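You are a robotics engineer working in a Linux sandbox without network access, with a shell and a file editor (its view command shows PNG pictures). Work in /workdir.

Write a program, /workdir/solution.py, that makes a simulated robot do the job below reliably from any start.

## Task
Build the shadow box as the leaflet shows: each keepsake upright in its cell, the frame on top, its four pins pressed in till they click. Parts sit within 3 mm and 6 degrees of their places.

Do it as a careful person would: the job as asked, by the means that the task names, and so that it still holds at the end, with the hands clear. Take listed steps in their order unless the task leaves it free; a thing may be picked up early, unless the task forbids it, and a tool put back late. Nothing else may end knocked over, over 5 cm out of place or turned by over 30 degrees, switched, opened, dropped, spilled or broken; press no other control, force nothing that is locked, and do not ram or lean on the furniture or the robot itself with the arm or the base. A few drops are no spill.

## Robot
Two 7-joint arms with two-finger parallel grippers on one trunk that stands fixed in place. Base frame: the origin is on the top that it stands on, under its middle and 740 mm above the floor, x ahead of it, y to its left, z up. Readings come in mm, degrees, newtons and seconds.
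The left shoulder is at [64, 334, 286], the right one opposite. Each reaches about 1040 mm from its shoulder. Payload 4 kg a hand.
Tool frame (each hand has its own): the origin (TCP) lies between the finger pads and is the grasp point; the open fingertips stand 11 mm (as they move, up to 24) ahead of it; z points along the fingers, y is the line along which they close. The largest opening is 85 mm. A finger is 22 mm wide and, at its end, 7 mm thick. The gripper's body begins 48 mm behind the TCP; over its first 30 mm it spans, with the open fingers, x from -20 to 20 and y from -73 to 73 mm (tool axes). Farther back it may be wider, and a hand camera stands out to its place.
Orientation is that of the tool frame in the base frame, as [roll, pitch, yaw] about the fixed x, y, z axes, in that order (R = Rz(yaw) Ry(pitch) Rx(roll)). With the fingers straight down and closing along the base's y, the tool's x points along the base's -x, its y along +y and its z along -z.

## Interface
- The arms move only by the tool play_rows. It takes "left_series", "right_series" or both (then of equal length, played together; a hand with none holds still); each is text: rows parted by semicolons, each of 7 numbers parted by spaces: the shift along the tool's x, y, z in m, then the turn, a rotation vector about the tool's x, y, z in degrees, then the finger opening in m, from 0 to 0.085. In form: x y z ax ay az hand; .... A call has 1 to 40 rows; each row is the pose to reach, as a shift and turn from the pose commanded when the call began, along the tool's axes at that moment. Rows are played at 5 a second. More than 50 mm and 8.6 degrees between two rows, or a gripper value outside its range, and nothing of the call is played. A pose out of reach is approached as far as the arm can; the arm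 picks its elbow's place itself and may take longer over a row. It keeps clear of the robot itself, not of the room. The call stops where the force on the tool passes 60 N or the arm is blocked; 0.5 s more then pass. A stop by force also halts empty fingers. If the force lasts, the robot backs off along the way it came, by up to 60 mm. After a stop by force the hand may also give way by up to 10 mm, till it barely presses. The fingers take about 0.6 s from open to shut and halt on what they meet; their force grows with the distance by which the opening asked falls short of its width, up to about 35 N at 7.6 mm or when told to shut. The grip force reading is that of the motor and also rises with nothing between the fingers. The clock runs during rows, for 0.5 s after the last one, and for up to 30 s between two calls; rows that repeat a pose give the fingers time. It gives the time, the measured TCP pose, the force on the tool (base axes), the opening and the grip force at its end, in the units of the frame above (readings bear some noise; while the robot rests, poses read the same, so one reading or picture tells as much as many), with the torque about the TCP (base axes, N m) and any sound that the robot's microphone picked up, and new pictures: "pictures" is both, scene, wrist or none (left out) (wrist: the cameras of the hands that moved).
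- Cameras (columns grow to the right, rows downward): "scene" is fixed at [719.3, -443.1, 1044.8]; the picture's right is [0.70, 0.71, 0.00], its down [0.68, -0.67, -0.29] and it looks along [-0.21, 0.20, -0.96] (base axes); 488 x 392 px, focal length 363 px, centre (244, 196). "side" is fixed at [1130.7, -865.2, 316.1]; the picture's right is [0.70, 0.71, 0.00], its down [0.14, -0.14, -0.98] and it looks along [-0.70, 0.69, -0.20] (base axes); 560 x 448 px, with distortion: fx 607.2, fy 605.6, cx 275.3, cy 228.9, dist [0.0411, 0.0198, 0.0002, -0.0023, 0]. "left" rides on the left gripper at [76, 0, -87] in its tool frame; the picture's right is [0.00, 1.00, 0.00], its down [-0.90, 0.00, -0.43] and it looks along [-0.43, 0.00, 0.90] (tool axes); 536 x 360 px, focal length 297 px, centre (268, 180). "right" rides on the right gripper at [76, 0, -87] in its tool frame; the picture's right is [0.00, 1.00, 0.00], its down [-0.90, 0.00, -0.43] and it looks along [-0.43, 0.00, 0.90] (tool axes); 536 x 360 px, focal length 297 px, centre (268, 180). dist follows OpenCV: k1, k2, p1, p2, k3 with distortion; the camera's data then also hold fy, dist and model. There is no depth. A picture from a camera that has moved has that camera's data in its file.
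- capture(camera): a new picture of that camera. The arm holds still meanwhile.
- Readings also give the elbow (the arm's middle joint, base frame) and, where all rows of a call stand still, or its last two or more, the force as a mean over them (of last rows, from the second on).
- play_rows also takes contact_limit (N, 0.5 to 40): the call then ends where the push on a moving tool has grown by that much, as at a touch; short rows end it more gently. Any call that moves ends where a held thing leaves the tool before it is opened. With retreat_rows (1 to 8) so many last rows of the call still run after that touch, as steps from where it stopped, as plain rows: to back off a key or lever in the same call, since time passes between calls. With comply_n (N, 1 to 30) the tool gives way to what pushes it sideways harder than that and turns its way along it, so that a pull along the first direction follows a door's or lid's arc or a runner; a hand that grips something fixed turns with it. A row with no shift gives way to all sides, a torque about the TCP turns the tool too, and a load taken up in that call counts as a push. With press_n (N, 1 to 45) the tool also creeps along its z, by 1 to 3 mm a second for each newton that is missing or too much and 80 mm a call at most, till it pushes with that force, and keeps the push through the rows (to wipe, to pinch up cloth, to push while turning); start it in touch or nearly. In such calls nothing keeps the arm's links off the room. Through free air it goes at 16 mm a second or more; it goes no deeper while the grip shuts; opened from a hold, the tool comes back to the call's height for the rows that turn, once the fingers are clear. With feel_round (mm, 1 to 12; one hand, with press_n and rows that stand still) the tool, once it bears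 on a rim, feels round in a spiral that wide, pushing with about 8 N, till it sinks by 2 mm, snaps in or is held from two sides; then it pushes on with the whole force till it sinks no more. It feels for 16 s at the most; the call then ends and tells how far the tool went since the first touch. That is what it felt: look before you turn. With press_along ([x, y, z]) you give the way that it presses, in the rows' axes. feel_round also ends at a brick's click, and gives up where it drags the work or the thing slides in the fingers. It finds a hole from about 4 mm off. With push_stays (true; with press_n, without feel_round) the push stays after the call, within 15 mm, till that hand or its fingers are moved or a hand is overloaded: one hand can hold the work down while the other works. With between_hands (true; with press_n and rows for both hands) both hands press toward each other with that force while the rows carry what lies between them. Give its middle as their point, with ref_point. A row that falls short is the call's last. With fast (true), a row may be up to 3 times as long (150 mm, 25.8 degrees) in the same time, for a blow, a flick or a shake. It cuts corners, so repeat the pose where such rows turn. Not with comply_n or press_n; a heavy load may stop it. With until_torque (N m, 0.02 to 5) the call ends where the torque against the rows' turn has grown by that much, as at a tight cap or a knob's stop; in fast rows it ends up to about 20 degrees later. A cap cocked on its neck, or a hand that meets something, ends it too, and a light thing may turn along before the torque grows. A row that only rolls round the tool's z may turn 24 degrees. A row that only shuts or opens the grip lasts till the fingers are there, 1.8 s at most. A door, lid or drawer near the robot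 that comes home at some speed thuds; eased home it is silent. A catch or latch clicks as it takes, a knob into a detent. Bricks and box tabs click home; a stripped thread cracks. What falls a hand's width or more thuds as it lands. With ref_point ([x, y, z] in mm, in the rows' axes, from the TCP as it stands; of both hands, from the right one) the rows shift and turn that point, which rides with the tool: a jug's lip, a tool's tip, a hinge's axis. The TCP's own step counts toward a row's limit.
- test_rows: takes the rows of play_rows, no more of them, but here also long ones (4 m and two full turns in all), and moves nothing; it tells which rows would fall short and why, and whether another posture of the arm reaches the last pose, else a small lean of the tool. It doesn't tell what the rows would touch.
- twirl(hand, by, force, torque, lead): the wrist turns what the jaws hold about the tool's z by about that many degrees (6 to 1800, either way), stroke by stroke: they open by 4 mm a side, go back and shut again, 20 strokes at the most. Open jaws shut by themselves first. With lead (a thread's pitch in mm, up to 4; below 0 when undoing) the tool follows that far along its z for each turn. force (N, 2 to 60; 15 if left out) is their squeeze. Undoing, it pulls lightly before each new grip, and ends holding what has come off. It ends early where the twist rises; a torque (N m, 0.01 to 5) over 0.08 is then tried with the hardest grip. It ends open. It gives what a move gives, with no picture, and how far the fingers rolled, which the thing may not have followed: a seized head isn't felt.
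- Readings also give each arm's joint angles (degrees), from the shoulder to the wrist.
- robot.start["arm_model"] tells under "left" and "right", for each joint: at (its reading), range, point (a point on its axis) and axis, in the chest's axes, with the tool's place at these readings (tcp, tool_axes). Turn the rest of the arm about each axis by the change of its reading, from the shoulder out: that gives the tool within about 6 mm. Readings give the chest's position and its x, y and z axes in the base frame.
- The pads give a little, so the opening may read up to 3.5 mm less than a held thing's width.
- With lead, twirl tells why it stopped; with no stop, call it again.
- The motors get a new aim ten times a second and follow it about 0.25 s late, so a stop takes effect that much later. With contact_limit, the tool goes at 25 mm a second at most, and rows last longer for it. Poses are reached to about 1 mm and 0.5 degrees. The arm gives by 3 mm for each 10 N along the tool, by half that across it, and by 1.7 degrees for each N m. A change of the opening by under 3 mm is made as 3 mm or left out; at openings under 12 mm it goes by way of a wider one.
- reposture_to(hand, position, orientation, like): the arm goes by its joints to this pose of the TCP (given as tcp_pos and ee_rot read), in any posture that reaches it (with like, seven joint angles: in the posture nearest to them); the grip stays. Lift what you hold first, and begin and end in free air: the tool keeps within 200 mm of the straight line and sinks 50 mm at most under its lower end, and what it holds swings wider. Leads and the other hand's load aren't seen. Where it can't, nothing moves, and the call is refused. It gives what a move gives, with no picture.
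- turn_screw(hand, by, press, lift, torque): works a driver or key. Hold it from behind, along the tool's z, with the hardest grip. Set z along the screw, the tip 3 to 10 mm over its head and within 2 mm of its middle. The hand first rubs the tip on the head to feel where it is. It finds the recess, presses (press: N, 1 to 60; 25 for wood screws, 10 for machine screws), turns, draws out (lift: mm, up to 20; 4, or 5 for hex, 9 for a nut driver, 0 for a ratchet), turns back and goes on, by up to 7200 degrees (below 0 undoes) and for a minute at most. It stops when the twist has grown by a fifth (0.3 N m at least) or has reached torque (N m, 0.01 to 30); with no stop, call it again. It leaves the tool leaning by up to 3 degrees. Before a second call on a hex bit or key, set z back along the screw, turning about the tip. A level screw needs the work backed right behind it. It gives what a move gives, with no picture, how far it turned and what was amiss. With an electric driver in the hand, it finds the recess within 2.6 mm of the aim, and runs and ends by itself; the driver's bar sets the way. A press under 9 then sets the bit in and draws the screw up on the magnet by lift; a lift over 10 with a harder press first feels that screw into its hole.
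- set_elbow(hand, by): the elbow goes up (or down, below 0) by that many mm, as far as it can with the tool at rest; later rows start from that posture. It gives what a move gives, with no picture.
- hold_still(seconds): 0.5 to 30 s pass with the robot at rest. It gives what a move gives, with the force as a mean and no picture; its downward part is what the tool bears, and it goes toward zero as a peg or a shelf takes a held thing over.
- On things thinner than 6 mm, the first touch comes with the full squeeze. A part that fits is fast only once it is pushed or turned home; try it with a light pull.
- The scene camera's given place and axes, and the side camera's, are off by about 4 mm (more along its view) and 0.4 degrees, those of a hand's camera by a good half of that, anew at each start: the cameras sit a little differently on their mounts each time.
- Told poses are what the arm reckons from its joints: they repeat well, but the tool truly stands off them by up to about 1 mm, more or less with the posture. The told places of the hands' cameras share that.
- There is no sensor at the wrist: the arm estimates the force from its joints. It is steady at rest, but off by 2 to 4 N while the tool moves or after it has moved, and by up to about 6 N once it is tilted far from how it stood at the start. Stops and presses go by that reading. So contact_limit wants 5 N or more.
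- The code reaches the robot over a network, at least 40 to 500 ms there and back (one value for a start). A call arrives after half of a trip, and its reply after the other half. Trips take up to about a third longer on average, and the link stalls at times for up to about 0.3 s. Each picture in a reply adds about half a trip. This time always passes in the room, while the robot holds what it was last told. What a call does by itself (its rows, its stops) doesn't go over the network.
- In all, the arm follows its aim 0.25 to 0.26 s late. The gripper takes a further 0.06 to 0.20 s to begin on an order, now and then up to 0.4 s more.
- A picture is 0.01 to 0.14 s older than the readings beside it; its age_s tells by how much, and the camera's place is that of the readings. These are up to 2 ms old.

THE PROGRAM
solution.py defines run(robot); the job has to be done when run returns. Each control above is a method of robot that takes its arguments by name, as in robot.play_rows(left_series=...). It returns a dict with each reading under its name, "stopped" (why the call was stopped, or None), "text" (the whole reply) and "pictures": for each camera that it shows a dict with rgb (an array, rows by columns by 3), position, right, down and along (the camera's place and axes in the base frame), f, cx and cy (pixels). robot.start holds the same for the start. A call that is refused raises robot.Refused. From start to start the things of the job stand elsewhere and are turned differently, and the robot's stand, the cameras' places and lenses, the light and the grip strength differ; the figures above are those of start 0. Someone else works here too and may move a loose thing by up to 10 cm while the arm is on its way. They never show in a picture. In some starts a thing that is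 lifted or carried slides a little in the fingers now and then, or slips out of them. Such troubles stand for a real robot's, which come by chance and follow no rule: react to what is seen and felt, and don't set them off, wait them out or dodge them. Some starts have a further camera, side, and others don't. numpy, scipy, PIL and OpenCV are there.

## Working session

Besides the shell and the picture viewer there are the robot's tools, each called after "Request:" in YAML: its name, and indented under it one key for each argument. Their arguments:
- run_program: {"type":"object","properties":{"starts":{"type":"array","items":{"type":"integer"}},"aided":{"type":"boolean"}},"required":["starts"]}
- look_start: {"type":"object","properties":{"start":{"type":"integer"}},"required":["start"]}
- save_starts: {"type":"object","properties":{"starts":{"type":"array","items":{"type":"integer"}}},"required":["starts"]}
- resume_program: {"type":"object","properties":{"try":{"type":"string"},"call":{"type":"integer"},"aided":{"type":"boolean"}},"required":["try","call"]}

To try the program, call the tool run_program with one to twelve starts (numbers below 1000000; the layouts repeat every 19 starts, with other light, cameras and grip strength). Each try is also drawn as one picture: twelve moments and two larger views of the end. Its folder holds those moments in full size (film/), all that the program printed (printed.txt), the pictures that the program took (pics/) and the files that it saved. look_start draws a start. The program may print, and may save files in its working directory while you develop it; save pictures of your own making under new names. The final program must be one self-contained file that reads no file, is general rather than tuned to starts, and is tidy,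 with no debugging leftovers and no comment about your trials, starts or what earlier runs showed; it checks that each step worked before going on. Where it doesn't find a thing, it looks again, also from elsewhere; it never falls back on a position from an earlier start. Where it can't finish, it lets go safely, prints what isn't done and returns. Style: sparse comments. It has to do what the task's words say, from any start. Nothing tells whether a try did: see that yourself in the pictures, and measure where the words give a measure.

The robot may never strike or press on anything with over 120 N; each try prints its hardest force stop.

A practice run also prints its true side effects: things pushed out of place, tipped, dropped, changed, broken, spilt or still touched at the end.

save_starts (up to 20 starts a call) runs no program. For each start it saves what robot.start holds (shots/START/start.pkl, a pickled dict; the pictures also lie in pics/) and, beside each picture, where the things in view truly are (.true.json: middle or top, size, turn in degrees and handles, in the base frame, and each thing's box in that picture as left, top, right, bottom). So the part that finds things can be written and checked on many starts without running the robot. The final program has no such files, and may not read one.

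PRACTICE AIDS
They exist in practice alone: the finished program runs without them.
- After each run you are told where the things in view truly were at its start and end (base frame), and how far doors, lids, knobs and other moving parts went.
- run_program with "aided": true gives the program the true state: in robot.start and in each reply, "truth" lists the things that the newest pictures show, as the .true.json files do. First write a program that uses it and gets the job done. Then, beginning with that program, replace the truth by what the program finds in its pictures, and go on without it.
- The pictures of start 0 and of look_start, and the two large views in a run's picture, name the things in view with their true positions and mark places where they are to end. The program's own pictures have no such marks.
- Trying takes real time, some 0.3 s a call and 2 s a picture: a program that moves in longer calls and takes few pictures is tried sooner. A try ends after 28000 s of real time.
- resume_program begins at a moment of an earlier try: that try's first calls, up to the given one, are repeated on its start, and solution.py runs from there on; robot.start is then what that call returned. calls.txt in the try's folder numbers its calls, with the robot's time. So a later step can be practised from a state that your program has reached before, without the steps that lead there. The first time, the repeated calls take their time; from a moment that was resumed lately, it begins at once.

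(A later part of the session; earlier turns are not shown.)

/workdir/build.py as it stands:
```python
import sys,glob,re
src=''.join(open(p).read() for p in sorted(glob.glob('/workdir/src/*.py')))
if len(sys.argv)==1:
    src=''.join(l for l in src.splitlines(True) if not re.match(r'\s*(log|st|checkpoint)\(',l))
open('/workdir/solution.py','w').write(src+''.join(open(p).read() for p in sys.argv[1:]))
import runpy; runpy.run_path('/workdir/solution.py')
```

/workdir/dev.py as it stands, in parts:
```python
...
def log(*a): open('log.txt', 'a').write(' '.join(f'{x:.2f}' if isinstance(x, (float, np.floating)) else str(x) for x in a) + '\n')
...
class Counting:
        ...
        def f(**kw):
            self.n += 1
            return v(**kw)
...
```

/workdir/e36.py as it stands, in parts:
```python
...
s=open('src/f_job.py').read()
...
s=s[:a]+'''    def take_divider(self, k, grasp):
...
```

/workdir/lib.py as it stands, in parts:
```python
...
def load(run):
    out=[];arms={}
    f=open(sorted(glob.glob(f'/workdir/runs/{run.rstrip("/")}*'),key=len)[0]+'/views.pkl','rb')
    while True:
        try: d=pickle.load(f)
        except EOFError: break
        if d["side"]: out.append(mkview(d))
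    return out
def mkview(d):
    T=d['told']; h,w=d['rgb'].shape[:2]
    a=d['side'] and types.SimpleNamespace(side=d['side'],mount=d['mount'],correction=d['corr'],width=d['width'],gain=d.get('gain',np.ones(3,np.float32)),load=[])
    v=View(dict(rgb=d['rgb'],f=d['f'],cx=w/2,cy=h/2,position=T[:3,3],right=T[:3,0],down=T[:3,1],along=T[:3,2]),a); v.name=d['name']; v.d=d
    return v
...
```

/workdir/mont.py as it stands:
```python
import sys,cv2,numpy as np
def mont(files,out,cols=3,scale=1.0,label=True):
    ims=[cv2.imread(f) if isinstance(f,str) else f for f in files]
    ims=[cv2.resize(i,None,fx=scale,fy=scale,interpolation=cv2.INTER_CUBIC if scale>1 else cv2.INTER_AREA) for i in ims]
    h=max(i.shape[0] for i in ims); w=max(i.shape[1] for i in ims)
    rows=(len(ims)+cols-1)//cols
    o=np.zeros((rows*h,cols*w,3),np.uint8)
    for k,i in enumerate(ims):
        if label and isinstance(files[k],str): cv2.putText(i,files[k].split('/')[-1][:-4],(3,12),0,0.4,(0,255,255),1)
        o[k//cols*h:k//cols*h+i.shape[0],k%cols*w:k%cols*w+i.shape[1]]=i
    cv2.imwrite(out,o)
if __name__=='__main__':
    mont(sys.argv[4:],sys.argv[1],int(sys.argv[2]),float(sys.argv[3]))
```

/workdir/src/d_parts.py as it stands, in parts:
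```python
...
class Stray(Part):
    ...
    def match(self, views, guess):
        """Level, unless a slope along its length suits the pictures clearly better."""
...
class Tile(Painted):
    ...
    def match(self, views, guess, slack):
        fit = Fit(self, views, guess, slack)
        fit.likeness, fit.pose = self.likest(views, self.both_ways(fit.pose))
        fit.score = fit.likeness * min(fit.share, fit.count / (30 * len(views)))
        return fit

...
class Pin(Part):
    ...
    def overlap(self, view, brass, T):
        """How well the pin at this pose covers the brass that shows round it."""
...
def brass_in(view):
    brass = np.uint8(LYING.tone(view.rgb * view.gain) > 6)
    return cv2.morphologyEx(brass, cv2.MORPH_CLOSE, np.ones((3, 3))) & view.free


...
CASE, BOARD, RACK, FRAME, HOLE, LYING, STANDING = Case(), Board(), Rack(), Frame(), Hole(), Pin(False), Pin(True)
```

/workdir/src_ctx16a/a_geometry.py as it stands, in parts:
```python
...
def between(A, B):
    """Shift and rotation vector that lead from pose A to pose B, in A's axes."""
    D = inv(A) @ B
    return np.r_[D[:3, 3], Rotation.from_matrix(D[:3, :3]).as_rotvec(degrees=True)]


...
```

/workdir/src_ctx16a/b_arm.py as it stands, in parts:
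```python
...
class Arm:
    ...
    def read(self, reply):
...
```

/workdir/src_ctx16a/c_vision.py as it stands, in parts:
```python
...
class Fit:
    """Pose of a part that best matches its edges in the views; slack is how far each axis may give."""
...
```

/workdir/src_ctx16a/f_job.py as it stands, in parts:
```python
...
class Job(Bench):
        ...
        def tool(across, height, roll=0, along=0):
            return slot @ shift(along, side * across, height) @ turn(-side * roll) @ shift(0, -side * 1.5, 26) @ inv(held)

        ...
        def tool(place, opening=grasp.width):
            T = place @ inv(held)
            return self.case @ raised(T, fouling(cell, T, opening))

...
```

```bash
cd /workdir && cat src/e_bench.py
```

```text
# ---------------------------------------------------------------- the bench

STATIONS = [("right", READY["right"], 85), ("right", READY["right"], 0),
            ("right", shift(560, -180, 330) @ pointing(180, 20), 85),
            ("right", shift(750, -180, 330) @ pointing(180, 20), 85),
            ("left", shift(260, -60, 310) @ pointing(90, 20), 85),
            ("left", shift(260, 100, 330) @ pointing(90, 20), 85)]
Box = namedtuple("Box", "top x y")


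def around(T, by):
    return T[0, 3] - by, T[0, 3] + by, T[1, 3] - by, T[1, 3] + by


def covers(box, point):
    return (np.abs(apply(inv(box.top), point)[:2]) < (box.x, box.y)).all()


class Bench:
    """The two arms, what they have seen, and where the case stands."""

    def __init__(self, robot):
        self.robot = robot
        self.left, self.right = Arm(robot, "left"), Arm(robot, "right")
        self.working = self.right
        self.posts = np.array([self.left.chain.points[0, :2], self.right.chain.points[0, :2], (0, 0)])
        self.views = {}
        self.case = self.board = self.source = None
        self.top, self.height, self.carry = CASE, RIM, 92.
        self.pinned, self.loose = [], []
        self.planned, self.failed, self.false, self.lost = [], [], [], []

    def use(self, arm):
        """Only one arm is over the bench at a time, and it begins untwisted."""
        if arm is not self.working:
            self.rest()
            self.working.reposture(PARKED[self.working.side])
            self.working = arm
            arm.reposture(READY[arm.side])
        elif abs(arm.q[2]) > 60:
            log('  reposture', arm.side, arm.q)
            self.rest()
            arm.reposture(READY[arm.side])

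    # ---- room to move

    def boxes(self):
        """The board, its bar, the case and the frame's rails: the middle of the top, half length and half width."""
        rails = [Box(at_height(self.case, self.height) @ shift(x, y), width / 2, height / 2)
                 for x, y, width, height in (FRAME.rails if self.top is FRAME else ())]
        return [Box(self.board, 125, 142), Box(self.board @ shift(0, 122.5, BAR_TOP - BOARD_TOP), 100, 12),
                Box(self.case, 99, 87)] + rails

    def level(self, point):
        return max([0] + [box.top[2, 3] for box in self.boxes() if covers(box, point)])

    def clash(self, T, opening, others=()):
        """How deep the open fingers would reach into what stands about."""
        corners = apply(T, finger_corners(opening))
        depth = 0.
        for top, x, y in chain(self.boxes(), others):
            p = apply(inv(top), corners)
            depth = max(depth, np.min([x + 1 - np.abs(p[:, 0]), y + 1 - np.abs(p[:, 1]), -p[:, 2]], 0).max())
        return depth

    def effort(self, arm, T):
        """Strain, and nearness of the hand to the robot's posts, the bench, what borders it and the pins that are in."""
        guards = apply(T, GUARD[:, :3])
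        gaps = norm(guards[:, None, :2] - self.posts, axis=2) - GUARD[:, 3:] - 52
        gap = (gaps + np.maximum(guards[:, 2:] - 380, 0)).min()
        centres, radii = guards[:len(HAND)], HAND[:, 3]
        low = 50 - (centres[:, 2] - radii).min()
        back = (centres[:, 1] + radii - 0.5 * centres[:, 2])[centres[:, 0] + radii > 240].max(initial=0)
        beyond = (centres[:, 0] + radii - 850)[centres[:, 2] - radii < 220].max(initial=0)
        heads = min([30] + [(norm(centres - apply(self.case, (*HOLES[k], 20)), axis=1) - radii).min() for k in self.pinned])
        if gap < 0 or low > 25 or heads < 16:
            return np.inf
        return arm.chain.strain(T) + max(0, 20 - gap) / 6 + max(0, low) / 4 + back / 10 + beyond / 20 + (30 - heads) / 6

    def transfers(self, T, takes, ends, extra=lambda tool: 0):
        """Options for a thing at T: the cheapest takes (cost, arm, grasp), each with its cheapest ends (cost, pose)."""
        options, takes = [], sorted((take for take in takes if take[0] < np.inf), key=lambda take: take[0])
        for cost, arm, grasp in chain(*([take for take in takes if take[1] is arm][:8] for arm in (self.right, self.left))):
            tools = [P @ grasp.pose for _, P in ends]
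            costs = [cost + end[0] + self.effort(arm, tool) + extra(tool) for end, tool in zip(ends, tools)]
            options += [(costs[k], arm, grasp, [T @ grasp.pose, tools[k]]) for k in np.argsort(costs)[:4]]
        return options

    def choose(self, options):
        """Of options (cost, arm, grasp, goals), the cheapest that the robot can reach; what has failed costs more."""
        def price(option):
            return option[0] + 3 * sum(norm(between(T, goal)) < 14 for T, goal in product(self.failed, option[3]))

        options = sorted((option for option in options if option[0] < np.inf), key=price)
        self.planned = options[0][3][:1] if options else []
        for arm in dict.fromkeys(option[1] for option in options):
            self.use(arm)
            best, least = None, np.inf
            for option in [option for option in options if option[1] is arm][:40]:
                grasp, goals = option[2:]
                cost = price(option) + (arm.detour(goals, self.carry, grasp.width + 8) if price(option) < least else 0)
                if cost < least:
                    best, least = (grasp, goals), cost
            if best:
                log('  plan', arm.side, least, best[0].cost, best[0].width)
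                self.planned = best[1][:2]
                return best
        raise Setback("it is out of reach")

    # ---- looking

    def scan(self, order=range(len(STATIONS))):
        """Fresh views of the bench, from one place after another."""
        for k in order:
            side, station, opening = STATIONS[k]
            arm = getattr(self, side)
            self.use(arm)
            arm.travel(station, self.carry + 60, exactly=False)
            arm.grip(opening)
            self.views[k] = arm.look()
            if k == 0 and self.board is not None:
                self.find_board([self.views[k]])
            yield self.views[k]

    def hidden(self, point, eye):
        return any(self.level(p) > p[2] for p in point + np.arange(3, 45, 3)[:, None] * unit(eye - point))

    def vantage(self, arm, point, distance, yaws, lean, row):
        """A pose with a clear sight of the point, swung about it as far as the arm's reach asks."""
        x, y = unit(point[:2] - arm.chain.points[0, :2])
        best, least = None, np.inf
        for swing in (0, -8, 8, -16, 16, -24, 24, -32, 32):
            for yaw in yaws if abs(swing) / 10 < least else ():
                T = arm.camera_on(point, distance, turn(-y * swing, x * swing) @ pointing(yaw, lean), row)
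                cost = self.effort(arm, T) + abs(swing) / 10 + norm(between(arm.aim, T)[3:]) / 200
                cost += self.clash(raised(T, -14), 85) if T[2, 3] < 90 else 0
                if cost < least and cost + 2 * (hidden := self.hidden(point, apply(T, arm.mount[:3, 3]))) < least:
                    best, least = T, cost + 2 * hidden
        if best is None:
            raise Setback("its place cannot be looked at")
        return best

    def look_at(self, point, distance, yaws=range(0, 360, 30), lean=20, row=130, opening=85):
        arm = self.working
        arm.travel(self.vantage(arm, point, distance, yaws, lean, row), self.carry, opening, exactly=False)
        return arm.look()

    def mask(self, view, point, behind=True):
        """Hides the bar and the case in a view of a point beside them; if asked, also where they stand behind it."""
        for top, x, y in self.boxes()[1:3]:
            p, eye = apply(inv(top), [point, view.pose[:3, 3]])[:, :2]
            outside = np.abs(p) > (x, y)
            if outside.any() and (behind or not (outside & (eye * np.sign(p) > (x, y))).any()):
                view.hide(apply(top, prism(rectangle(2 * x, 2 * y), 10 - top[2, 3], 0)), margin=1)

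    def bare_spots(self, view, radius):
        """A few places on the board with so much bare wood round them, or as much as there is."""
        grid = area_grid((-125, 125, -142, 110), 2.)
        points = apply(self.board, lifted(grid.reshape(-1, 2), 0))
        colours, seen = view.colours(points)
        bare = (alike(colours, np.median(colours[seen], 0), 1.3) > 0.5) & seen
        room = 2 * distance_transform_edt(np.pad(bare.reshape(grid.shape[:2]), 1))[1:-1, 1:-1].ravel()
        spots = []
        for point in sorted(points[room >= min(radius, room.max() - 2)], key=lambda p: -p[0] - 0.3 * p[1]):
            if len(spots) < 4 and all(norm(point - spot) > 40 for spot in spots):
                spots.append(point)
        return spots

    def find_case(self):
        for _ in self.scan():
            if len(self.views) >= 4:
                views = list(self.views.values())
                fits = [Fit(CASE, views, guess, [9, 9, 1, .05, .05, 4])
                        for guess in search(CASE, views, BENCH, RIM, 3., range(-45, 135, 2), 5)]
                best = max(fits, key=lambda f: f.count)
                log('case', info(best.pose), best.share)
                if best.share > 0.4:
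                    self.case = levelled(best.pose, RIM)
                    return
        raise Setback("it is not to be seen")

    def find_board(self, views):
        guesses = search(BOARD, views, BENCH, BOARD_TOP, 3., range(-44, 45, 2))
        best = max((Fit(BOARD, views, guess, [9, 9, .1, .05, .05, 4]) for guess in guesses), key=lambda f: f.count)
        log('board', info(best.pose), best.share, best.count)
        if best.share > 0.5 or self.board is None:
            self.board = levelled(best.pose, BOARD_TOP)

    def calibrate(self, arm):
        self.use(arm)
        ahead = 180 + arm.chain.bearing(self.case @ DOWN)
        self.look_at_case(260, [ahead])
        views = [self.look_at(self.case[:3, 3], distance, [ahead + yaw], lean, 140)
                 for yaw, lean, distance in ((0, 10, 240), (80, 0, 220), (-80, 0, 220), (20, -15, 200))]
        case = levelled(calibrate(arm, CASE, views, levelled(self.case, RIM)), RIM)
        fits = [Fit(CASE, [view], case, [2, 2, 1, .05, .05, 1], (4, 2)) for view in views]
        log('calibrated', info(case), between(np.eye(4), arm.correction), [(round(float(f.share), 2), round(apart(f.pose, case), 2)) for f in fits])
        if any(fit.share < 0.6 or apart(fit.pose, case) > 1.5 for fit in fits):
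            arm.correction = np.eye(4)
            raise Setback("the views of the case do not agree")
        self.case, arm.gain = case, arm.gain * CASE.balance(views, case)

    def see_case(self, view, within=0):
        """Follows the case in this view, or searches for it within that many mm. False if too little of it shows."""
        for k in self.pinned:
            view.hide(apply(self.case, prism(disc(8, *HOLES[k]), 10, 36)))
        fit = Fit(self.top, [view], levelled(self.case, self.height), [3, 3, 0.7, .05, .05, 2])
        if within and fit.share < 0.8:
            yaws = yaw_of(self.case) + np.arange(-60, 61, 2)
            for guess in search(self.top, [view], around(self.case, within), self.height, 2., yaws, 3):
                other = Fit(self.top, [view], guess, [5, 5, 0.7, .05, .05, 3])
                fit = other if other.count > 1.15 * fit.count else fit
        log('  case moved', between(self.case, raised(fit.pose, RIM - self.height))[[0, 1, 2, 5]], fit.share, fit.count, fit.doubt[[0, 1, 5]])
        share = 0.7 if within or apart(fit.pose, self.case) < 4 else 0.85
        if fit.share < share or fit.count < (80 if within else 25) or fit.doubt[:2].max() > 0.5:
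            return False
        self.case = raised(fit.pose, RIM - self.height)
        return True

    def regain_case(self, view, hidden=lambda view: None):
        """Finds the case anew in wider views than this one."""
        for distance, swing in ((270, 0), (340, 0), (400, 0), (340, 50), (340, -50)):
            yaw = yaw_of(view.tool @ DOWN) + swing
            wide = self.look_at(self.case[:3, 3], distance, [yaw, yaw - 60, yaw + 60], 15, 110, None)
            hidden(wide)
            if self.see_case(wide, 240):
                return
        raise Setback("the case is not to be seen")

    def look_at_case(self, distance, yaws=range(0, 360, 30)):
        view = self.look_at(self.case[:3, 3], distance, yaws, 15, 140)
        if not self.see_case(view):
            self.regain_case(view)
            view = self.look_at(self.case[:3, 3], distance, yaws, 15, 140)
        return view

    # ---- handling

    def play_both(self, left, right):
        """Rows for both hands; the shorter list waits at its last pose. True if all were played."""
        ways, series = {self.left: left, self.right: right}, {}
        for arm, way in ways.items():
            series |= arm.rows([(T, arm.opening) for T in way + way[-1:] * (max(len(left), len(right)) - len(way))])
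        reply = self.robot.play_rows(**series)
        for arm, way in ways.items():
            arm.read(reply)
            arm.aim = arm.at if reply["stopped"] else way[-1]
        return not reply["stopped"]

    def take(self, goal, width, play, squeeze=9., bulky=False, brittle=False, least=None):
        """Down round a thing of this width, with so much play, and up with it."""
        arm = self.working
        arm.move(raised(goal, 22), width + play, stride=6)
        if not arm.move(goal, stride=4, contact_limit=8):
            st(arm, 'in the way')
            if norm(between(arm.at, goal)) > 4:
                raise Setback("something is in the way of the fingers")
        found = arm.grip_gently(width) if brittle else arm.grip(width - squeeze)
        if brittle and not arm.holds():
            found = arm.grip_gently(found)
        st(arm, 'gripped')
        if not (arm.holds() and (least or max(width - 4.5, width / 2)) < found < width + 2):
            raise Setback("it was not gripped")
        self.source, gripped, arm.bulky = arm.aim, arm.at, bulky
        if not (arm.rise(arm.aim[2, 3] + 16, 4) and arm.holds()):
            raise Setback("it did not come up")
        return gripped

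    def hover(self, place, held=np.eye(4), part=None, check=None):
        """Brings a held part to a place in the case's axes, sees both at once, and tells its pose in the hand."""
        def hide_part(view):
            for body in part.bodies if part else ():
                view.hide(apply(view.tool @ held, body))

        arm, steady = self.working, False
        for _ in range(5):
            before, goal = self.case, self.case @ place @ inv(held)
            arm.travel(goal, self.carry if apart(goal, arm.aim) > 70 else 0)
            view = arm.look()
            if part:
                fit = part.in_hand(view, held)
                log('  in hand', between(view.tool @ held, fit.pose), fit.share, fit.count, arm.width)
                if fit.share < 0.4:
                    raise Setback("it does not sit in the fingers as it should")
                held = inv(view.tool) @ fit.pose
            hide_part(view)
            if not ((check and check(view)) or self.see_case(view) or steady):
                self.regain_case(view, hide_part)
                steady = norm(between(before, self.case)) < 2
            elif norm(between(before, self.case)) < 4:
                return held
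        raise Setback("the case does not stay in sight")

    def release(self, opening):
        arm = self.working
        arm.grip(opening)
        self.source, arm.bulky = None, False
        arm.rise(max(arm.aim[2, 3] + 25, 80), 6)

    def lay(self, goal):
        arm = self.working
        arm.travel(raised(goal, 14), self.carry)
        arm.move(goal, stride=2, contact_limit=6)
        st(arm, 'laid')
        self.release(arm.width + 8)

    def recover(self):
        """Puts back what is still held, clears the hand and forgets where the loose things were."""
        arm = self.working
        st(arm, 'recover')
        self.views, self.loose = {}, []
        self.failed, self.planned = self.failed + self.planned[:1 if self.source is None else 2], []
        if self.source is not None and arm.holds():
            if apart(arm.aim, self.source) > 5:
                arm.travel(raised(self.source, 16), self.carry)
            arm.move(self.source, stride=2, contact_limit=6)
        if self.source is not None:
            self.lost = [levelled(arm.at @ DOWN, 20)]
        self.release(max(arm.width + 5, arm.opening))

    def rest(self):
        self.working.travel(READY[self.working.side], self.carry + 60, exactly=False)
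```

```bash
cd /workdir && cat > t49.py <<'EOF'
from lib import *
data=pickle.load(open('pinhand.pkl','rb'))
rows=[]
for name,d,held,tilt,delta,e in data:
    v=mkview(d); T=v.tool@held; b=brass_in(v)
    fits=[Fit(LYING,[v],v.tool@s@held,LYING.give) for s in LYING.slides]
    ov=[LYING.overlap(v,b,f.pose) for f in fits]
    k=int(np.argmax(ov))
    rows.append((name,tilt,ov,[between(T,f.pose) for f in fits],[f.share for f in fits],[f.count for f in fits],delta))
pickle.dump(rows,open('pinrows.pkl','wb'))
o0=np.array([r[2][0] for r in rows]); ob=np.array([max(r[2]) for r in rows])
print(np.sort(o0).round(2)[::6]); print(np.sort(ob-o0).round(2)[::-1][:40])
for name,tilt,ov,ds,sh,n,delta in rows:
    k=int(np.argmax(ov))
    if ov[0]<0.78 or ov[k]>ov[0]+0.015:
        print(name,tilt,'nom',ds[0][[0,1,2,3,4]].round(1),'%.2f sh %.2f'%(ov[0],sh[0]),'| best',k,ds[k][[0,1,2,3,4]].round(1),'%.2f sh %.2f'%(ov[k],sh[k]))
EOF
python3 build.py dev.py && time python3 t49.py
```

```text
[0.   0.77 0.82 0.82 0.84 0.84 0.85 0.86 0.86 0.87 0.87 0.88 0.88 0.89 0.89 0.89 0.9  0.9  0.9  0.91 0.91 0.91 0.92 0.92 0.92 0.92 0.93 0.93 0.94 0.95]
[0.09 0.07 0.07 0.06 0.05 0.05 0.05 0.05 0.05 0.04 0.04 0.04 0.04 0.04 0.04 0.04 0.04 0.04 0.04 0.04 0.04 0.04 0.04 0.03 0.03 0.03 0.03 0.03 0.03 0.03 0.03 0.03 0.03 0.03 0.03 0.03 0.03 0.03 0.02
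 0.02]
085_84#71 71 nom [-1.7 -0.2  0.5 -0.3 -1.4] 0.91 sh 1.00 | best 5 [-2.3 -0.1  0.3 -0.1  4.6] 0.93 sh 0.77
085_84#84 70 nom [-1.3 -0.5  0.3 -1.4 -2.1] 0.89 sh 0.65 | best 6 [-1.1 -0.3  1.1 -0.9  1.6] 0.91 sh 0.76
085_85#74 71 nom [-0.6 -0.9  0.4 -1.3 -9.9] 0.83 sh 0.84 | best 6 [-1.  -0.8  1.1 -0.8  0.8] 0.89 sh 0.94
085_87#98 68 nom [-1.2  0.5  0.4  0.2 -0.5] 0.86 sh 1.00 | best 2 [-1.4  0.5  0.7  0.5  3.8] 0.89 sh 0.70
085_87#104 71 nom [-0.7  0.6  0.2  0.9 -0.7] 0.86 sh 0.83 | best 2 [-1.5  0.3  0.7 -0.4 11.5] 0.88 sh 0.78
085_88#102 70 nom [-2.   0.8  0.8  1.7 -3.2] 0.90 sh 1.00 | best 2 [-2.2  0.7  1.2  1.6  2.7] 0.92 sh 0.61
085_89#78 0 nom [-0.3  0.4  0.1  1.1  3.1] 0.87 sh 0.95 | best 3 [-0.2  0.3  1.   0.8 -5.2] 0.89 sh 0.65
085_89#90 70 nom [-0.1  0.6 -0.2  0.5  2.7] 0.92 sh 0.86 | best 6 [-0.   0.4  0.5  0.4  6.5] 0.93 sh 0.54
085_89#99 68 nom [ 0.1  0.3 -0.1  1.   1.9] 0.89 sh 0.58 | best 5 [-0.8  0.  -0.2  0.  10.5] 0.93 sh 0.51
085_91#70 0 nom [-0.7  0.5 -0.6  0.4 -2.4] 0.88 sh 0.51 | best 7 [  0.7   0.2  -1.2   0.1 -12.2] 0.91 sh 0.82
085_91#78 70 nom [-0.4  0.   0.1  1.4 -1.6] 0.87 sh 1.00 | best 5 [-1.4 -0.2  0.2 -0.1  9.5] 0.90 sh 0.74
085_91#91 68 nom [-0.4  0.1  0.1  1.3 -0.7] 0.91 sh 0.78 | best 6 [-0.1  0.1  0.9  0.9  1.8] 0.93 sh 0.71
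085_92#76 69 nom [ 0.1 -0.2 -0.1  0.9 -0.5] 0.87 sh 1.00 | best 5 [-0.9 -0.3  0.1  0.5 10.8] 0.89 sh 0.68
085_92#82 69 nom [-1.3  0.   0.4  0.1 -1. ] 0.85 sh 0.98 | best 2 [-2.1 -0.   1.  -0.  11.2] 0.88 sh 1.00
085_92#96 69 nom [-0.8 -0.1  0.3  0.9 -1.4] 0.87 sh 0.67 | best 5 [-2.  -0.1  0.3  0.1 10.9] 0.92 sh 0.54
085_95#80 71 nom [-0.7 -0.5  0.1 -0.4  0.4] 0.84 sh 0.95 | best 2 [-1.5 -0.3  0.8  0.1 12.2] 0.88 sh 1.00
085_95#84 0 nom [-0.8 -0.1 -0.1  0.3  1.3] 0.85 sh 0.65 | best 7 [  0.4  -0.4  -1.3  -0.4 -12. ] 0.89 sh 0.54
090_103#73 70 nom [-0.1  0.9 -0.2  0.2 -0.3] 0.87 sh 0.93 | best 5 [-0.6  0.8 -0.3  0.8  5.4] 0.88 sh 0.73
090_104#73 71 nom [-0.2  0.1 -0.   0.7  1.2] 0.83 sh 0.98 | best 5 [-0.9 -0.2 -0.2 -0.3  7.9] 0.89 sh 0.67
090_104#79 70 nom [-0.2 -0.2  0.   0.9 -1.3] 0.87 sh 0.82 | best 5 [-1.3 -0.2  0.1  0.   9.8] 0.91 sh 0.71
090_106#75 69 nom [ 0.3  0.2 -0.2 -0.6  0.5] 0.87 sh 0.80 | best 2 [-0.7  0.2  0.4 -0.2 12.6] 0.89 sh 1.00
090_106#81 71 nom [-0.6  0.4  0.   0.8 -0.6] 0.86 sh 0.96 | best 5 [-1.5  0.   0.2 -0.4  9.8] 0.89 sh 0.75
090_106#95 67 nom [ 0.2  0.2 -0.2  0.7  1.1] 0.88 sh 0.64 | best 5 [-0.7  0.  -0.2  0.1  9.9] 0.93 sh 1.00
090_107#84 71 nom [-1.   0.8  0.1  0.2  2.8] 0.86 sh 0.92 | best 5 [-1.8  0.6  0.1 -0.2 10.3] 0.90 sh 1.00
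090_108#69 0 nom [-0.5  0.4 -0.2 -0.2  2.2] 0.83 sh 0.83 | best 7 [ 0.6  0.6 -1.   1.9 -5.8] 0.86 sh 0.73
090_108#81 70 nom [-0.1  0.4  0.  -0.3  0.4] 0.90 sh 0.75 | best 6 [-0.2  0.8  0.6  1.1  4. ] 0.93 sh 0.81
090_108#90 69 nom [-1.8  0.5  0.5  2.2  0.2] 0.88 sh 0.69 | best 6 [-1.6  0.7  1.3  1.7  0.4] 0.90 sh 0.62
090_109#81 0 nom [-1.   1.  -0.8  0.6 -5.2] 0.75 sh 0.75 | best 0 [-1.   1.  -0.8  0.6 -5.2] 0.75 sh 0.75
090_109#85 0 nom [-0.9  0.4 -0.4  0.1  2.6] 0.78 sh 0.85 | best 1 [-0.2  0.5 -0.4  1.3 -5.5] 0.83 sh 0.64
090_109#89 0 nom [-0.3  0.4 -0.1  0.8  2.4] 0.85 sh 0.82 | best 7 [ 1.   0.4 -1.   0.9 -5.2] 0.87 sh 0.80
090_109#95 71 nom [-0.6  0.6  0.3  0.5 -1.7] 0.89 sh 0.37 | best 6 [-0.6  1.3  0.9  1.7  1.2] 0.93 sh 0.91
090_110#76 69 nom [-0.1 -0.  -0.1 -0.2  2.3] 0.85 sh 0.96 | best 5 [-0.4 -0.  -0.4 -0.3  4.8] 0.87 sh 0.64
090_110#80 0 nom [ 0.8 -0.1  0.5  0.5  1. ] 0.84 sh 0.66 | best 1 [  1.4  -0.1   0.3   0.  -10.7] 0.87 sh 0.44
090_110#93 68 nom [ 0.1  0.1 -0.2  0.3  4. ] 0.90 sh 0.65 | best 5 [-0.4 -0.2 -0.3 -0.8  9.6] 0.92 sh 0.64
090_114#73 0 nom [-0.8  0.2 -0.6 -0.  -2.7] 0.75 sh 0.57 | best 0 [-0.8  0.2 -0.6 -0.  -2.7] 0.75 sh 0.57
090_114#94 70 nom [-0.9 -0.5  0.2  0.   0.9] 0.90 sh 0.66 | best 5 [-1.1 -0.6 -0.1 -0.4  2. ] 0.93 sh 0.70
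093_118#81 0 nom [-0.4 -0.5 -0.5  0.4 -0.9] 0.85 sh 0.73 | best 7 [ 0.4 -0.3 -1.4  0.5 -3.6] 0.87 sh 0.66
093_119#73 70 nom [ 0.2  0.  -0.2 -0.3  0.9] 0.82 sh 0.98 | best 2 [-0.8  0.2  0.3 -0.2 13.5] 0.86 sh 1.00
093_119#79 67 nom [ 0.  -0.2 -0.1  0.6 -0.8] 0.83 sh 0.74 | best 2 [-0.9 -0.2  0.5  0.2 12.2] 0.90 sh 1.00
093_120#79 0 nom [-0.3  0.1 -0.5 -0.3 -1.6] 0.79 sh 0.51 | best 7 [ 0.8  0.7 -1.3  0.7 -7.8] 0.80 sh 0.67
093_120#89 70 nom [-0.9  0.3  0.3  0.8 -1. ] 0.86 sh 0.92 | best 2 [-1.7  0.1  0.9 -0.  11.1] 0.90 sh 1.00
093_120#93 66 nom [-2.1  1.   0.8  1.7 -1.4] 0.91 sh 0.78 | best 6 [-2.2  1.1  1.5  2.2  3.5] 0.94 sh 0.90
093_122#81 71 nom [-1.3  0.6  0.3 -0.2 -0.4] 0.87 sh 0.75 | best 2 [-2.2  0.5  0.8 -0.3 12.1] 0.93 sh 1.00
093_124#87 0 nom [ 0.6  1.  -0.1  0.4 -2.2] 0.77 sh 0.73 | best 0 [ 0.6  1.  -0.1  0.4 -2.2] 0.77 sh 0.73
093_124#99 70 nom [-0.   1.  -0.2  0.6  2.3] 0.93 sh 0.83 | best 7 [0.2 1.  0.4 0.3 1.9] 0.95 sh 0.81
093_125#84 71 nom [-1.   0.4  0.2  0.4 -0.9] 0.82 sh 0.96 | best 2 [-1.7  0.2  0.9 -0.1 10.9] 0.86 sh 1.00
093_125#99 71 nom [-2.6  0.3  0.8 -0.5 -0.9] 0.92 sh 0.64 | best 6 [-2.4  0.5  1.5  0.3  1. ] 0.94 sh 0.75
093_126#77 0 nom [-0.8 -0.6 -0.5  0.1  0.8] 0.84 sh 0.76 | best 7 [ 0.5 -0.6 -1.4 -0.4 -6.7] 0.86 sh 0.60
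093_126#101 68 nom [-0.9 -0.7  0.2  1.  -0.9] 0.90 sh 0.67 | best 5 [-1.6 -0.8  0.1 -0.5  6.8] 0.94 sh 0.70
093_127#86 0 nom [-0.  -0.3 -0.4  1.  -3.4] 0.82 sh 0.45 | best 7 [ 0.9 -0.4 -1.3  0.5 -6.4] 0.84 sh 0.73
093_127#111 64 nom [-0.3 -0.1 -0.   0.7  0.6] 0.92 sh 0.73 | best 5 [-0.6 -0.1 -0.1  0.2  3.3] 0.93 sh 0.60
131_128#88 0 nom [-0.6 -0.5 -0.4 -1.1 -0.4] 0.78 sh 0.62 | best 7 [ 0.7 -0.7 -1.2 -1.1 -7.5] 0.80 sh 0.68
131_129#101 0 nom [ 0.  0.  0. -0.  0.] 0.00 sh 0.00 | best 0 [ 0.  0.  0. -0.  0.] 0.00 sh 0.00
131_129#106 0 nom [ 0.9 -0.7  0.4 -1.3  2.4] 0.84 sh 0.77 | best 3 [ 1.2 -0.8  1.5 -1.3 -8.3] 0.86 sh 0.49
131_129#112 69 nom [-1.  -1.   0.2 -0.8 -0.6] 0.86 sh 1.00 | best 5 [-1.3 -1.  -0.2 -1.2  1.2] 0.89 sh 1.00
131_129#133 70 nom [-0.2 -0.6 -0.   0.8  0.3] 0.90 sh 0.67 | best 5 [-0.5 -0.7 -0.2  0.2  2.7] 0.93 sh 0.72
131_130#79 70 nom [-1.2  0.2  0.4  1.4  0.6] 0.72 sh 0.98 | best 0 [-1.2  0.2  0.4  1.4  0.6] 0.72 sh 0.98
131_130#94 70 nom [-1.8  0.2  0.9  0.3 -8.9] 0.84 sh 0.42 | best 6 [-3.1  0.1  1.9 -0.1 -0.4] 0.93 sh 0.74
131_131#70 0 nom [ 0.  -0.1 -0.1  0.3  1.6] 0.84 sh 0.83 | best 7 [ 1.4 -0.1 -0.9 -0.4 -7.3] 0.86 sh 0.72
131_132#94 70 nom [-0.8 -0.2  0.2  0.9  0.5] 0.91 sh 0.56 | best 5 [-1.7 -0.3  0.2  0.2  8.6] 0.94 sh 1.00
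131_133#77 0 nom [-0.2 -0.4 -0.2 -0.9 -1. ] 0.77 sh 0.77 | best 7 [ 0.9 -0.1 -1.  -0.3 -7.8] 0.78 sh 0.66
131_134#69 70 nom [-1.2 -0.6  0.2 -0.3  2.3] 0.88 sh 0.95 | best 2 [-1.8 -0.4  0.9  0.2 12.4] 0.90 sh 1.00
131_134#73 68 nom [-1.1 -0.7  0.3  0.4 -0.7] 0.89 sh 0.96 | best 5 [-1.5 -0.6  0.1 -0.1  3.9] 0.92 sh 0.71
131_134#83 70 nom [-1.1 -0.5  0.2  0.2 -0.9] 0.90 sh 0.60 | best 6 [-0.9 -0.6  0.9 -0.1  1.9] 0.92 sh 0.55
131_135#81 0 nom [-0.9  0.2 -0.6  0.2  0.7] 0.71 sh 0.54 | best 7 [ 0.5  0.5 -1.4  0.7 -9.3] 0.73 sh 0.70
131_135#103 71 nom [-2.8  0.4  1.2  0.3 -6.5] 0.86 sh 0.41 | best 6 [-2.9  0.7  1.9  1.6 -0.3] 0.92 sh 0.77
131_136#75 68 nom [-0.2 -0.1 -0.  -0.2  0.6] 0.85 sh 0.97 | best 5 [-1.  -0.1 -0.1 -0.2  8.2] 0.89 sh 0.69
131_136#81 70 nom [ 0.2  0.1 -0.2  1.  -0.1] 0.84 sh 1.00 | best 2 [-0.6 -0.   0.5  0.1 12. ] 0.89 sh 1.00
131_136#87 70 nom [ 0.1 -0.2 -0.2 -1.   1.3] 0.91 sh 0.72 | best 6 [-0.2  0.1  0.5  0.3  8.8] 0.94 sh 0.58
131_138#96 70 nom [-0.6 -0.4  0.2 -0.3  0.1] 0.86 sh 1.00 | best 2 [-1.5 -0.3  0.7  0.2 12.1] 0.89 sh 1.00
131_138#100 71 nom [-1.4 -0.6  0.3  0.4 -0.8] 0.85 sh 0.77 | best 2 [-1.8 -0.4  0.9  0.6  9.3] 0.87 sh 0.63
131_138#115 70 nom [-0.7 -0.2  0.1  0.6  1. ] 0.90 sh 0.72 | best 5 [-1.  -0.3 -0.1  0.   3.1] 0.92 sh 0.61
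131_139#75 70 nom [ 0.   0.8 -0.2  0.6 -1.6] 0.87 sh 1.00 | best 5 [-0.9  0.3 -0.1 -0.2  9.5] 0.89 sh 1.00
real	0m47.820s
user	0m47.750s
sys	0m0.116s
```

```bash
cd /workdir && cat dev.py; cat pl.sh; cat rs.py; grep -n "snap" runs/131_start128/trace.txt | cut -c1-400
```

```text
# ---- dev
import pickle, sys, traceback
np.set_printoptions(precision=2, suppress=True, linewidth=200, legacy='1.25')
def info(T): return np.round([*T[:3, 3], yaw_of(T), tilt_of(T)], 1)
def log(*a): open('log.txt', 'a').write(' '.join(f'{x:.2f}' if isinstance(x, (float, np.floating)) else str(x) for x in a) + '\n')
_look = Arm.look
NV = [0]
def _kept(self):
    view = _look(self)
    f = sys._getframe(1)
    name = f.f_code.co_name
    if name in ('look_at', 'hover', 'scan'): name = f.f_back.f_code.co_name + '/' + name
    name = f'{NV[0]} {name}'
    log(f'    #{name}', self.side[0], 'call', getattr(self.robot, 'n', 0)); NV[0] += 1
    pickle.dump(dict(name=name, rgb=view.rgb.astype(np.uint8), told=view.told, f=view.f, side=self.side,
        mount=self.mount, corr=self.correction, width=self.width, gain=self.gain), open('views.pkl', 'ab'))
    return view
Arm.look = _kept
_read = Arm.read
def _traced(self, reply):
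    _read(self, reply)
    extra = [l for l in reply['text'].split('\n') if l.split(':')[0].replace('left_', '').replace('right_', '') not in
             ('time', 'tcp_pos', 'ee_rot', 'force', 'moment', 'grip_width', 'grip_force', 'joint angles', 'elbow', 'chest position', 'chest axes', 'stops so far', 'mean force') and 'joints allow' not in l]
    open('trace.txt', 'a').write(f"{getattr(self.robot, 'n', 0)} {reply['time']} {self.side} at {self.at[:3,3]} rot {reply[self.side+'_ee_rot']} q {self.q} F {self.force} w {self.width} {extra}\n")
Arm.read = _traced
def st(a, n=''):
    r = a.reply
    log('  ', n, 'at', a.at[:3, 3], 'err', between(a.aim, a.at).round(1), 'F', a.force, 'w', a.width, (r['stopped'] or '')[:70], [l[:90] for l in r['text'].split('\n') if 'reach' in l or 'sound' in l or 'hear' in l] or '')
class Counting:
    """dev: counts calls so that checkpoints can be resumed"""
    def __init__(self, robot, n=0): self.r, self.n = robot, n
    def __getattr__(self, k):
        v = getattr(self.r, k)
        if k in ('start', 'Refused'): return v
        def f(**kw):
            self.n += 1
            return v(**kw)
        return f
def checkpoint(job, name):
    d = dict(job.__dict__); d['left'], d['right'] = dict(job.left.__dict__), dict(job.right.__dict__); d['working'] = job.working.side
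    d['views'], d['loose'] = {}, []
    d.pop('top'); d.pop('robot')
    for s in ('left', 'right'): d[s].pop('reply'); d[s].pop('chain'); d[s].pop('robot')
    pickle.dump((job.robot.n, d), open(f'cp_{name}.pkl', 'wb')); log('    cp', name, 'call', job.robot.n)
def restore(robot, run, name):
    import glob
    n, d = pickle.load(open(glob.glob(f'/workdir/runs/{run}*/cp_{name}.pkl')[0], 'rb'))
    job = Job.__new__(Job); job.filled = CELLS[:max(0, 14 - name)]; job.lost = []; job.__dict__.update(d); job.robot = Counting(robot, n)
    for s in ('left', 'right'):
        a = Arm.__new__(Arm); a.__dict__.update(d[s]); a.robot = job.robot; a.chain = Chain(robot.start, s); a.reply = robot.start; setattr(job, s, a)
    job.working = getattr(job, d['working']); job.views = {}
    job.top = FRAME if job.height > RIM else CASE
    return job
def resume(robot, run, left, count=99):
    job = restore(robot, run, left)
    work(job, job.steps()[-left:][:count])
_run = run
def run(robot):
    try: _run(Counting(robot))
    except Exception as e: log('SETBACK CRASH', traceback.format_exc()); print('CRASH', repr(e)[:100])
# pl.sh run from to : compact log
sed -n "$2,$3p" runs/$1/log.txt | grep -v "case moved\|^board\|test_rows\|recover at\|pins \[\]" | sed -E 's/ err \[[^]]*\]//; s/stopped in row.*/STOP/; s/ +/ /g; s/\/(look_at|hover|scan)//; s/ call / c/' | cut -c1-170 | awk '/^ #/{printf "%s",$0; next} {print}'
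import sys,glob,re
for d in sorted(glob.glob('/workdir/runs/'+sys.argv[1]+'*')):
    L=open(d+'/log.txt').read().split('\n')
    cps=[l for l in L if l.startswith('    cp')]
    print('==',d.split('/')[-1],cps[-1].strip() if cps else '',[l for l in L if l.startswith('STEP')][-1].split()[-1])
    last=None;n=0
    for i,l in enumerate(L):
        if l.startswith('SETBACK'):
            if l!=last: print('  ',i,l[8:130])
            last=l
402:513 1003.8 right at [ 587.8 -118.1   82.6] rot [179.4, -0.9, 51.7] q [ 13.9  48.  -14.6  78.1  13.4  54.5  20.2] F [ 1.7 -1.9 20.7] w 0.0 ['heard: snap']
430:548 1068.9 right at [ 423.7 -124.1   82.6] rot [179.7, -0.4, 132.2] q [ 22.2  33.   -9.7 109.8   7.9  37.7  95.7] F [-5.1  0.3 18.7] w 0.0 ['heard: snap']
455:579 1123.7 right at [ 592.4 -306.9   82.7] rot [-179.7, -0.4, -48.9] q [ 22.3  46.6  34.5  87.4 -30.   55.  -27.8] F [ 0.5 -4.4 10.6] w 0.0 ['heard: snap']
542:731 1357.1 right at [ 430.7 -309.6   82.8] rot [-179.9, 0.2, -128.2] q [  27.1   30.9   33.4  119.8  -28.4   36.9 -102.6] F [-0.9 -3.  14.6] w 0.0 ['heard: snap']
```

```bash
cd /workdir && cat t46.py; python3 - <<'EOF'
import glob,re
for d in sorted(sum((glob.glob(f'runs/{r}_*') for r in ('085','090','093','131')),[])):
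    L=open(d+'/log.txt').read().split('\n')
    cur=[];n=0
    def flush():
        global cur
        s=' '.join(cur)
        if s.count('H[')>1 or s.count('p')>3 or 'SET' in s: print(d[5:], s)
        cur=[]
    for i,l in enumerate(L):
        if 'take_pin' in l and cur: flush()
        if 'insert_pin/hover' in l and l.startswith('    #') and 'in hand' in L[i+1]:
            x=[float(x) for x in re.findall(r'-?\d+\.?\d*',L[i+1])]
            cur.append(l.split()[0]+'H[%.1f %.1f %.1f|%.0f %.0f w%.1f]'%(x[0],x[1],x[2],x[3],x[4],x[-1]))
        m=re.match(r'\s+(peck|in|stirred) (-?[\d.]+) at',l)
        if m: cur.append(m[1][0]+m[2])
        if l.startswith('SETBACK pin') and cur: cur.append('SET '+l[12:40]); flush()
    flush()
EOF
```

```text
import glob,re,sys
for d in sorted(sum((glob.glob(f'runs/{r}_*') for r in sys.argv[1:]),[])):
    L=open(d+'/log.txt').read().split('\n')
    for i,l in enumerate(L):
        if 'insert_pin/hover' in l and 'in hand' in L[i+1]:
            v=[float(x) for x in re.findall(r'-?\d+\.?\d*',L[i+1])]
            out=[];j=i+2
            while j<len(L) and 'press_pin' not in L[j] and 'insert_pin' not in L[j] and not L[j].startswith('SETB'):
                m=re.match(r'\s+(peck|in|stirred) (-?[\d.]+) at.* F \[(.*?)\]',L[j])
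                if m: out.append(f"{m[1][0]}{m[2]}"+(f"/{float(m[3].split()[2]):.0f}" if m[1]!='peck' else ''))
                j+=1
            k=j
            while k<len(L) and not L[k].startswith(('STEP','SETB')): k+=1
            res=L[k][8:40] if k<len(L) and L[k].startswith('SETB') else ''
            if abs(v[4])>5 or len(out)>3 or res or v[6]<.75: print(d[5:8],d.split('start')[1],l.split()[0],'dx %.1f dz %.1f pitch %.0f share %.2f n %.0f'%(v[0],v[2],v[4],v[6],v[7]),' '.join(out),res)
            else: print('ok',out[-1] if out else '',file=sys.stderr,end=' ')
085_start85 #74H[-0.4 -1.0 0.2|1 -6 w13.0] p0.4 p1.0 p0.2 p6.7 i10.1
085_start89 #99H[0.4 0.6 -0.2|1 2 w12.9] p4.5 p2.2 p0.4 p5.5 i5.7 #100H[0.9 0.1 0.1|0 -8 w12.9] p4.9 i11.1
085_start90 #90H[-2.8 0.3 0.5|1 20 w12.9] #92H[2.5 -0.7 0.1|-1 -20 w12.9] p4.7 i11.1
090_start110 #93H[2.3 0.0 -0.5|0 -16 w12.9] p-0.0 p0.7 p1.0 p0.6 p0.7 p0.6 p0.7 p0.9 #94H[-1.6 0.2 0.5|1 16 w12.9] p4.8 i11.3
090_start112 #103H[4.7 -1.2 -2.8|-2 -11 w12.7] p3.5 p0.4 p0.5 p0.8 p0.6 p0.8 p0.7 p0.6 #104H[-5.1 0.3 2.3|2 11 w12.7] p6.2 i12.9
090_start113 #94H[-0.8 1.3 0.0|0 2 w12.8] p0.1 p0.4 p1.0 p0.8 p0.9 p6.0 i11.1
090_start115 #93H[1.9 0.9 -0.3|0 -20 w12.7] p1.2 p1.2 p0.4 p0.4 p0.4 p0.4 p0.5 p0.5 #94H[-1.5 0.7 0.8|0 20 w12.7] p-0.2 p6.0 i12.7
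093_start117 #73H[-0.3 0.9 -0.2|-0 1 w12.7] p-0.5 p0.3 p0.6 p0.5 p0.9 p5.9 i11.2
093_start120 #75H[-3.3 1.0 0.7|0 23 w12.8] p-3.2 p-2.9 p-2.0 p-3.7 p-4.2 p-4.3 p-3.8 p-4.6
093_start120 #79H[-2.9 1.1 0.3|0 20 w12.8] p-0.1 p1.0 p0.2 p0.6 p0.6 p0.8 p1.2 p1.2 #80H[4.0 -0.4 3.7|-0 -11 w12.8] p-3.3 p4.8 i9.6
093_start120 #100H[2.4 0.3 -0.2|0 -20 w12.8] p0.9 p0.7 p0.8 p1.1 p1.2 p0.9 p1.0 p1.4 #101H[-2.1 0.3 1.0|-1 26 w12.8] p5.3 i10.6
093_start122 #81H[-0.2 0.4 -0.1|-0 0 w12.8] p0.3 p0.6 p0.5 p6.4 i12.4
093_start127 #111H[1.4 -0.1 -0.4|-1 -18 w12.8] p0.6 p0.4 p1.0 p0.8 p0.7 p0.9 p1.0 p6.1 i10.4
131_start137 #96H[-3.7 -1.0 0.6|-0 24 w12.7] p1.7 p1.6 p2.6 p3.9 p4.5 p4.8 i13.6
```

```bash
cd /workdir && grep -n "slides\|give" src/*.py; python3 - <<'EOF'
import pickle, numpy as np
np.set_printoptions(precision=1,suppress=True,linewidth=200)
rows=pickle.load(open('pinrows.pkl','rb'))
ch=0;S=[]
for name,tilt,ov,ds,sh,n,delta in rows:
    sc=[ov[k]-abs(ds[k][4])/100-0.02*(k>0) for k in (0,3,6)]
    k=(0,3,6)[int(np.argmax(sc))]
    S.append((ov[k],ds[k][4],sh[k]))
    if k or abs(ds[k][4])>4 or abs(delta[4])>6: print(name,tilt,'nom',ds[0][[0,1,2,4]],'%.2f sh %.2f'%(ov[0],sh[0]),'| ',k,ds[k][[0,1,2,4]],'%.2f sh %.2f'%(ov[k],sh[k]),'was',np.array(delta)[[0,1,2,4]])
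S=np.array(S); print(np.sort(S[:,0])[:8].round(2).tolist(), np.sort(S[:,2])[:8].round(2).tolist(), S[:,1].std())
EOF
```

```text
src/b_arm.py:15:    """Kinematics of one arm, from the model that the robot gives at the start."""
src/b_arm.py:236:        """Tool pose with these axes that shows the point in the given row of the picture."""
src/c_vision.py:186:    """Pose of a part that best matches its edges in the views; slack is how far each axis may give."""
src/d_parts.py:23:    Between the fingers, the pose may be off by about give, or as far as one of the slides.
src/d_parts.py:25:    contrast, blocks, give, slides = 14., [], None, []
src/d_parts.py:34:        fit = Fit(self, [view], view.tool @ held, self.give)
src/d_parts.py:36:            fit = Fit(self, [view], view.tool @ held, np.divide(self.give, 4), (3, 2, 2))
src/d_parts.py:37:        for slide in self.slides if fit.share < 0.75 else ():
src/d_parts.py:38:            other = Fit(self, [view], view.tool @ slide @ held, self.give)
src/d_parts.py:76:        """Factors on red, green and blue that give the rim its true colour."""
src/d_parts.py:96:        """Its sides give the line that it lies in, the end of the dark run along that line its place."""
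src/d_parts.py:195:    Each hold gives the way the jaws close (0 along x, 90 along y), the grip's middle in x and y,
src/d_parts.py:199:    give, heel = [2, 2, 1.5, 3, 3, 3], 0.
src/d_parts.py:200:    slides = [shift(x, 0, 18 + z) @ turn(y=a) @ shift(z=-18) for x, z, a in product((0, -5, 5), (0, 5), (0, -12, 12))]
src/d_parts.py:237:        """Matches in the box, starting from level poses at the given heights."""
src/d_parts.py:305:    colour, give = (88, 50, 33), [2, 2, 1, 2, 2, 1]
src/d_parts.py:351:    contrast, give = 5., [.7, .4, .5, 1, 2, .1]
src/d_parts.py:352:    slides = [shift(0.8 * s, 0, 18 + 0.6 * s) @ turn(y=a) @ shift(z=-18) for s, a in product((0, -4, 4), (0, -12, 12))]
src/d_parts.py:428:    """Fits in the box that score at least so much, the best first; level gives the height of what is under a point."""
src/f_job.py:400:        """One corner dips into the cell and slides into the cell's corner; the tile is levelled there and lowered."""
085_84#84 70 nom [-1.3 -0.5  0.3 -2.1] 0.89 sh 0.65 |  6 [-1.1 -0.3  1.1  1.6] 0.91 sh 0.76 was [-0.7 -0.5  0.1 -0.8]
085_85#74 71 nom [-0.6 -0.9  0.4 -9.9] 0.83 sh 0.84 |  6 [-1.  -0.8  1.1  0.8] 0.89 sh 0.94 was [-0.4 -1.   0.2 -6. ]
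085_90#86 0 nom [-0.3 -0.1 -0.2 -4. ] 0.80 sh 0.67 |  0 [-0.3 -0.1 -0.2 -4. ] 0.80 sh 0.67 was [-0.  -0.1 -0.1 -4. ]
085_90#90 0 nom [-0.7 -0.6 -0.5 -3.9] 0.89 sh 0.59 |  0 [-0.7 -0.6 -0.5 -3.9] 0.89 sh 0.59 was [-2.8  0.3  0.5 20.3]
085_91#70 0 nom [-0.7  0.5 -0.6 -2.4] 0.88 sh 0.51 |  0 [-0.7  0.5 -0.6 -2.4] 0.88 sh 0.51 was [ 0.   0.5 -0.2 -6.4]
085_91#87 71 nom [-0.6 -0.1  0.1  3. ] 0.93 sh 0.97 |  0 [-0.6 -0.1  0.1  3. ] 0.93 sh 0.97 was [-0.2 -0.2 -0.2  6.1]
090_109#81 0 nom [-1.   1.  -0.8 -5.2] 0.75 sh 0.75 |  6 [-0.9  0.8 -1.7 -0.9] 0.75 sh 0.77 was [-0.6  1.  -0.6 -5.5]
090_109#85 0 nom [-0.9  0.4 -0.4  2.6] 0.78 sh 0.85 |  3 [-1.   0.6  0.7 -3.7] 0.82 sh 0.88 was [-0.7  0.5 -0.3  2.6]
090_109#89 0 nom [-0.3  0.4 -0.1  2.4] 0.85 sh 0.82 |  6 [-0.   0.5 -1.3  0.8] 0.87 sh 0.73 was [-0.2  0.7 -0.   1.9]
090_109#95 71 nom [-0.6  0.6  0.3 -1.7] 0.89 sh 0.37 |  6 [-0.6  1.3  0.9  1.2] 0.93 sh 0.91 was [-1.3  0.9 -0.1  4. ]
090_110#93 68 nom [ 0.1  0.1 -0.2  4. ] 0.90 sh 0.65 |  0 [ 0.1  0.1 -0.2  4. ] 0.90 sh 0.65 was [  2.3   0.   -0.5 -16.1]
090_112#103 70 nom [-0.8 -0.9 -0.   2.2] 0.93 sh 0.89 |  0 [-0.8 -0.9 -0.   2.2] 0.93 sh 0.89 was [  4.7  -1.2  -2.8 -11. ]
090_112#111 71 nom [-1.7 -0.8  0.5 -1.3] 0.88 sh 0.70 |  6 [-1.4 -1.   1.2  0.5] 0.89 sh 0.69 was [-0.4 -0.7 -0.   1.8]
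090_115#93 70 nom [-0.9  1.3  0.   1.4] 0.88 sh 0.86 |  0 [-0.9  1.3  0.   1.4] 0.88 sh 0.86 was [  1.9   0.9  -0.3 -20.2]
093_120#75 0 nom [-1.4  0.8 -0.8 -4.2] 0.82 sh 0.77 |  6 [-1.1  0.5 -1.8 -0.8] 0.81 sh 0.67 was [-3.3  1.   0.7 22.9]
093_120#79 0 nom [-0.3  0.1 -0.5 -1.6] 0.79 sh 0.51 |  0 [-0.3  0.1 -0.5 -1.6] 0.79 sh 0.51 was [-2.9  1.1  0.3 20.2]
093_120#100 70 nom [0.1 0.4 0.  0.8] 0.92 sh 0.58 |  0 [0.1 0.4 0.  0.8] 0.92 sh 0.58 was [  2.4   0.3  -0.2 -20. ]
093_127#111 64 nom [-0.3 -0.1 -0.   0.6] 0.92 sh 0.73 |  0 [-0.3 -0.1 -0.   0.6] 0.92 sh 0.73 was [  1.4  -0.1  -0.4 -18.4]
131_129#101 0 nom [0. 0. 0. 0.] 0.00 sh 0.00 |  0 [0. 0. 0. 0.] 0.00 sh 0.00 was [-4.9  0.1 -2.2 12.1]
131_130#94 70 nom [-1.8  0.2  0.9 -8.9] 0.84 sh 0.42 |  6 [-3.1  0.1  1.9 -0.4] 0.93 sh 0.74 was [-1.   0.2  0.4  1.2]
131_135#103 71 nom [-2.8  0.4  1.2 -6.5] 0.86 sh 0.41 |  6 [-2.9  0.7  1.9 -0.3] 0.92 sh 0.77 was [-1.3  0.   1.3  2.8]
131_137#96 0 nom [-1.6 -0.4 -1.  -8. ] 0.95 sh 0.54 |  0 [-1.6 -0.4 -1.  -8. ] 0.95 sh 0.54 was [-3.7 -1.   0.6 23.7]
131_139#71 0 nom [-0.4  0.6 -0.5 -5.9] 0.79 sh 0.68 |  6 [-0.4  0.9 -1.5  1.2] 0.77 sh 0.73 was [-0.6  0.3 -0.6 -5.6]
[0.0, 0.71, 0.72, 0.75, 0.75, 0.77, 0.77, 0.77] [0.0, 0.45, 0.51, 0.51, 0.54, 0.54, 0.56, 0.57] 1.7749018367457172
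```

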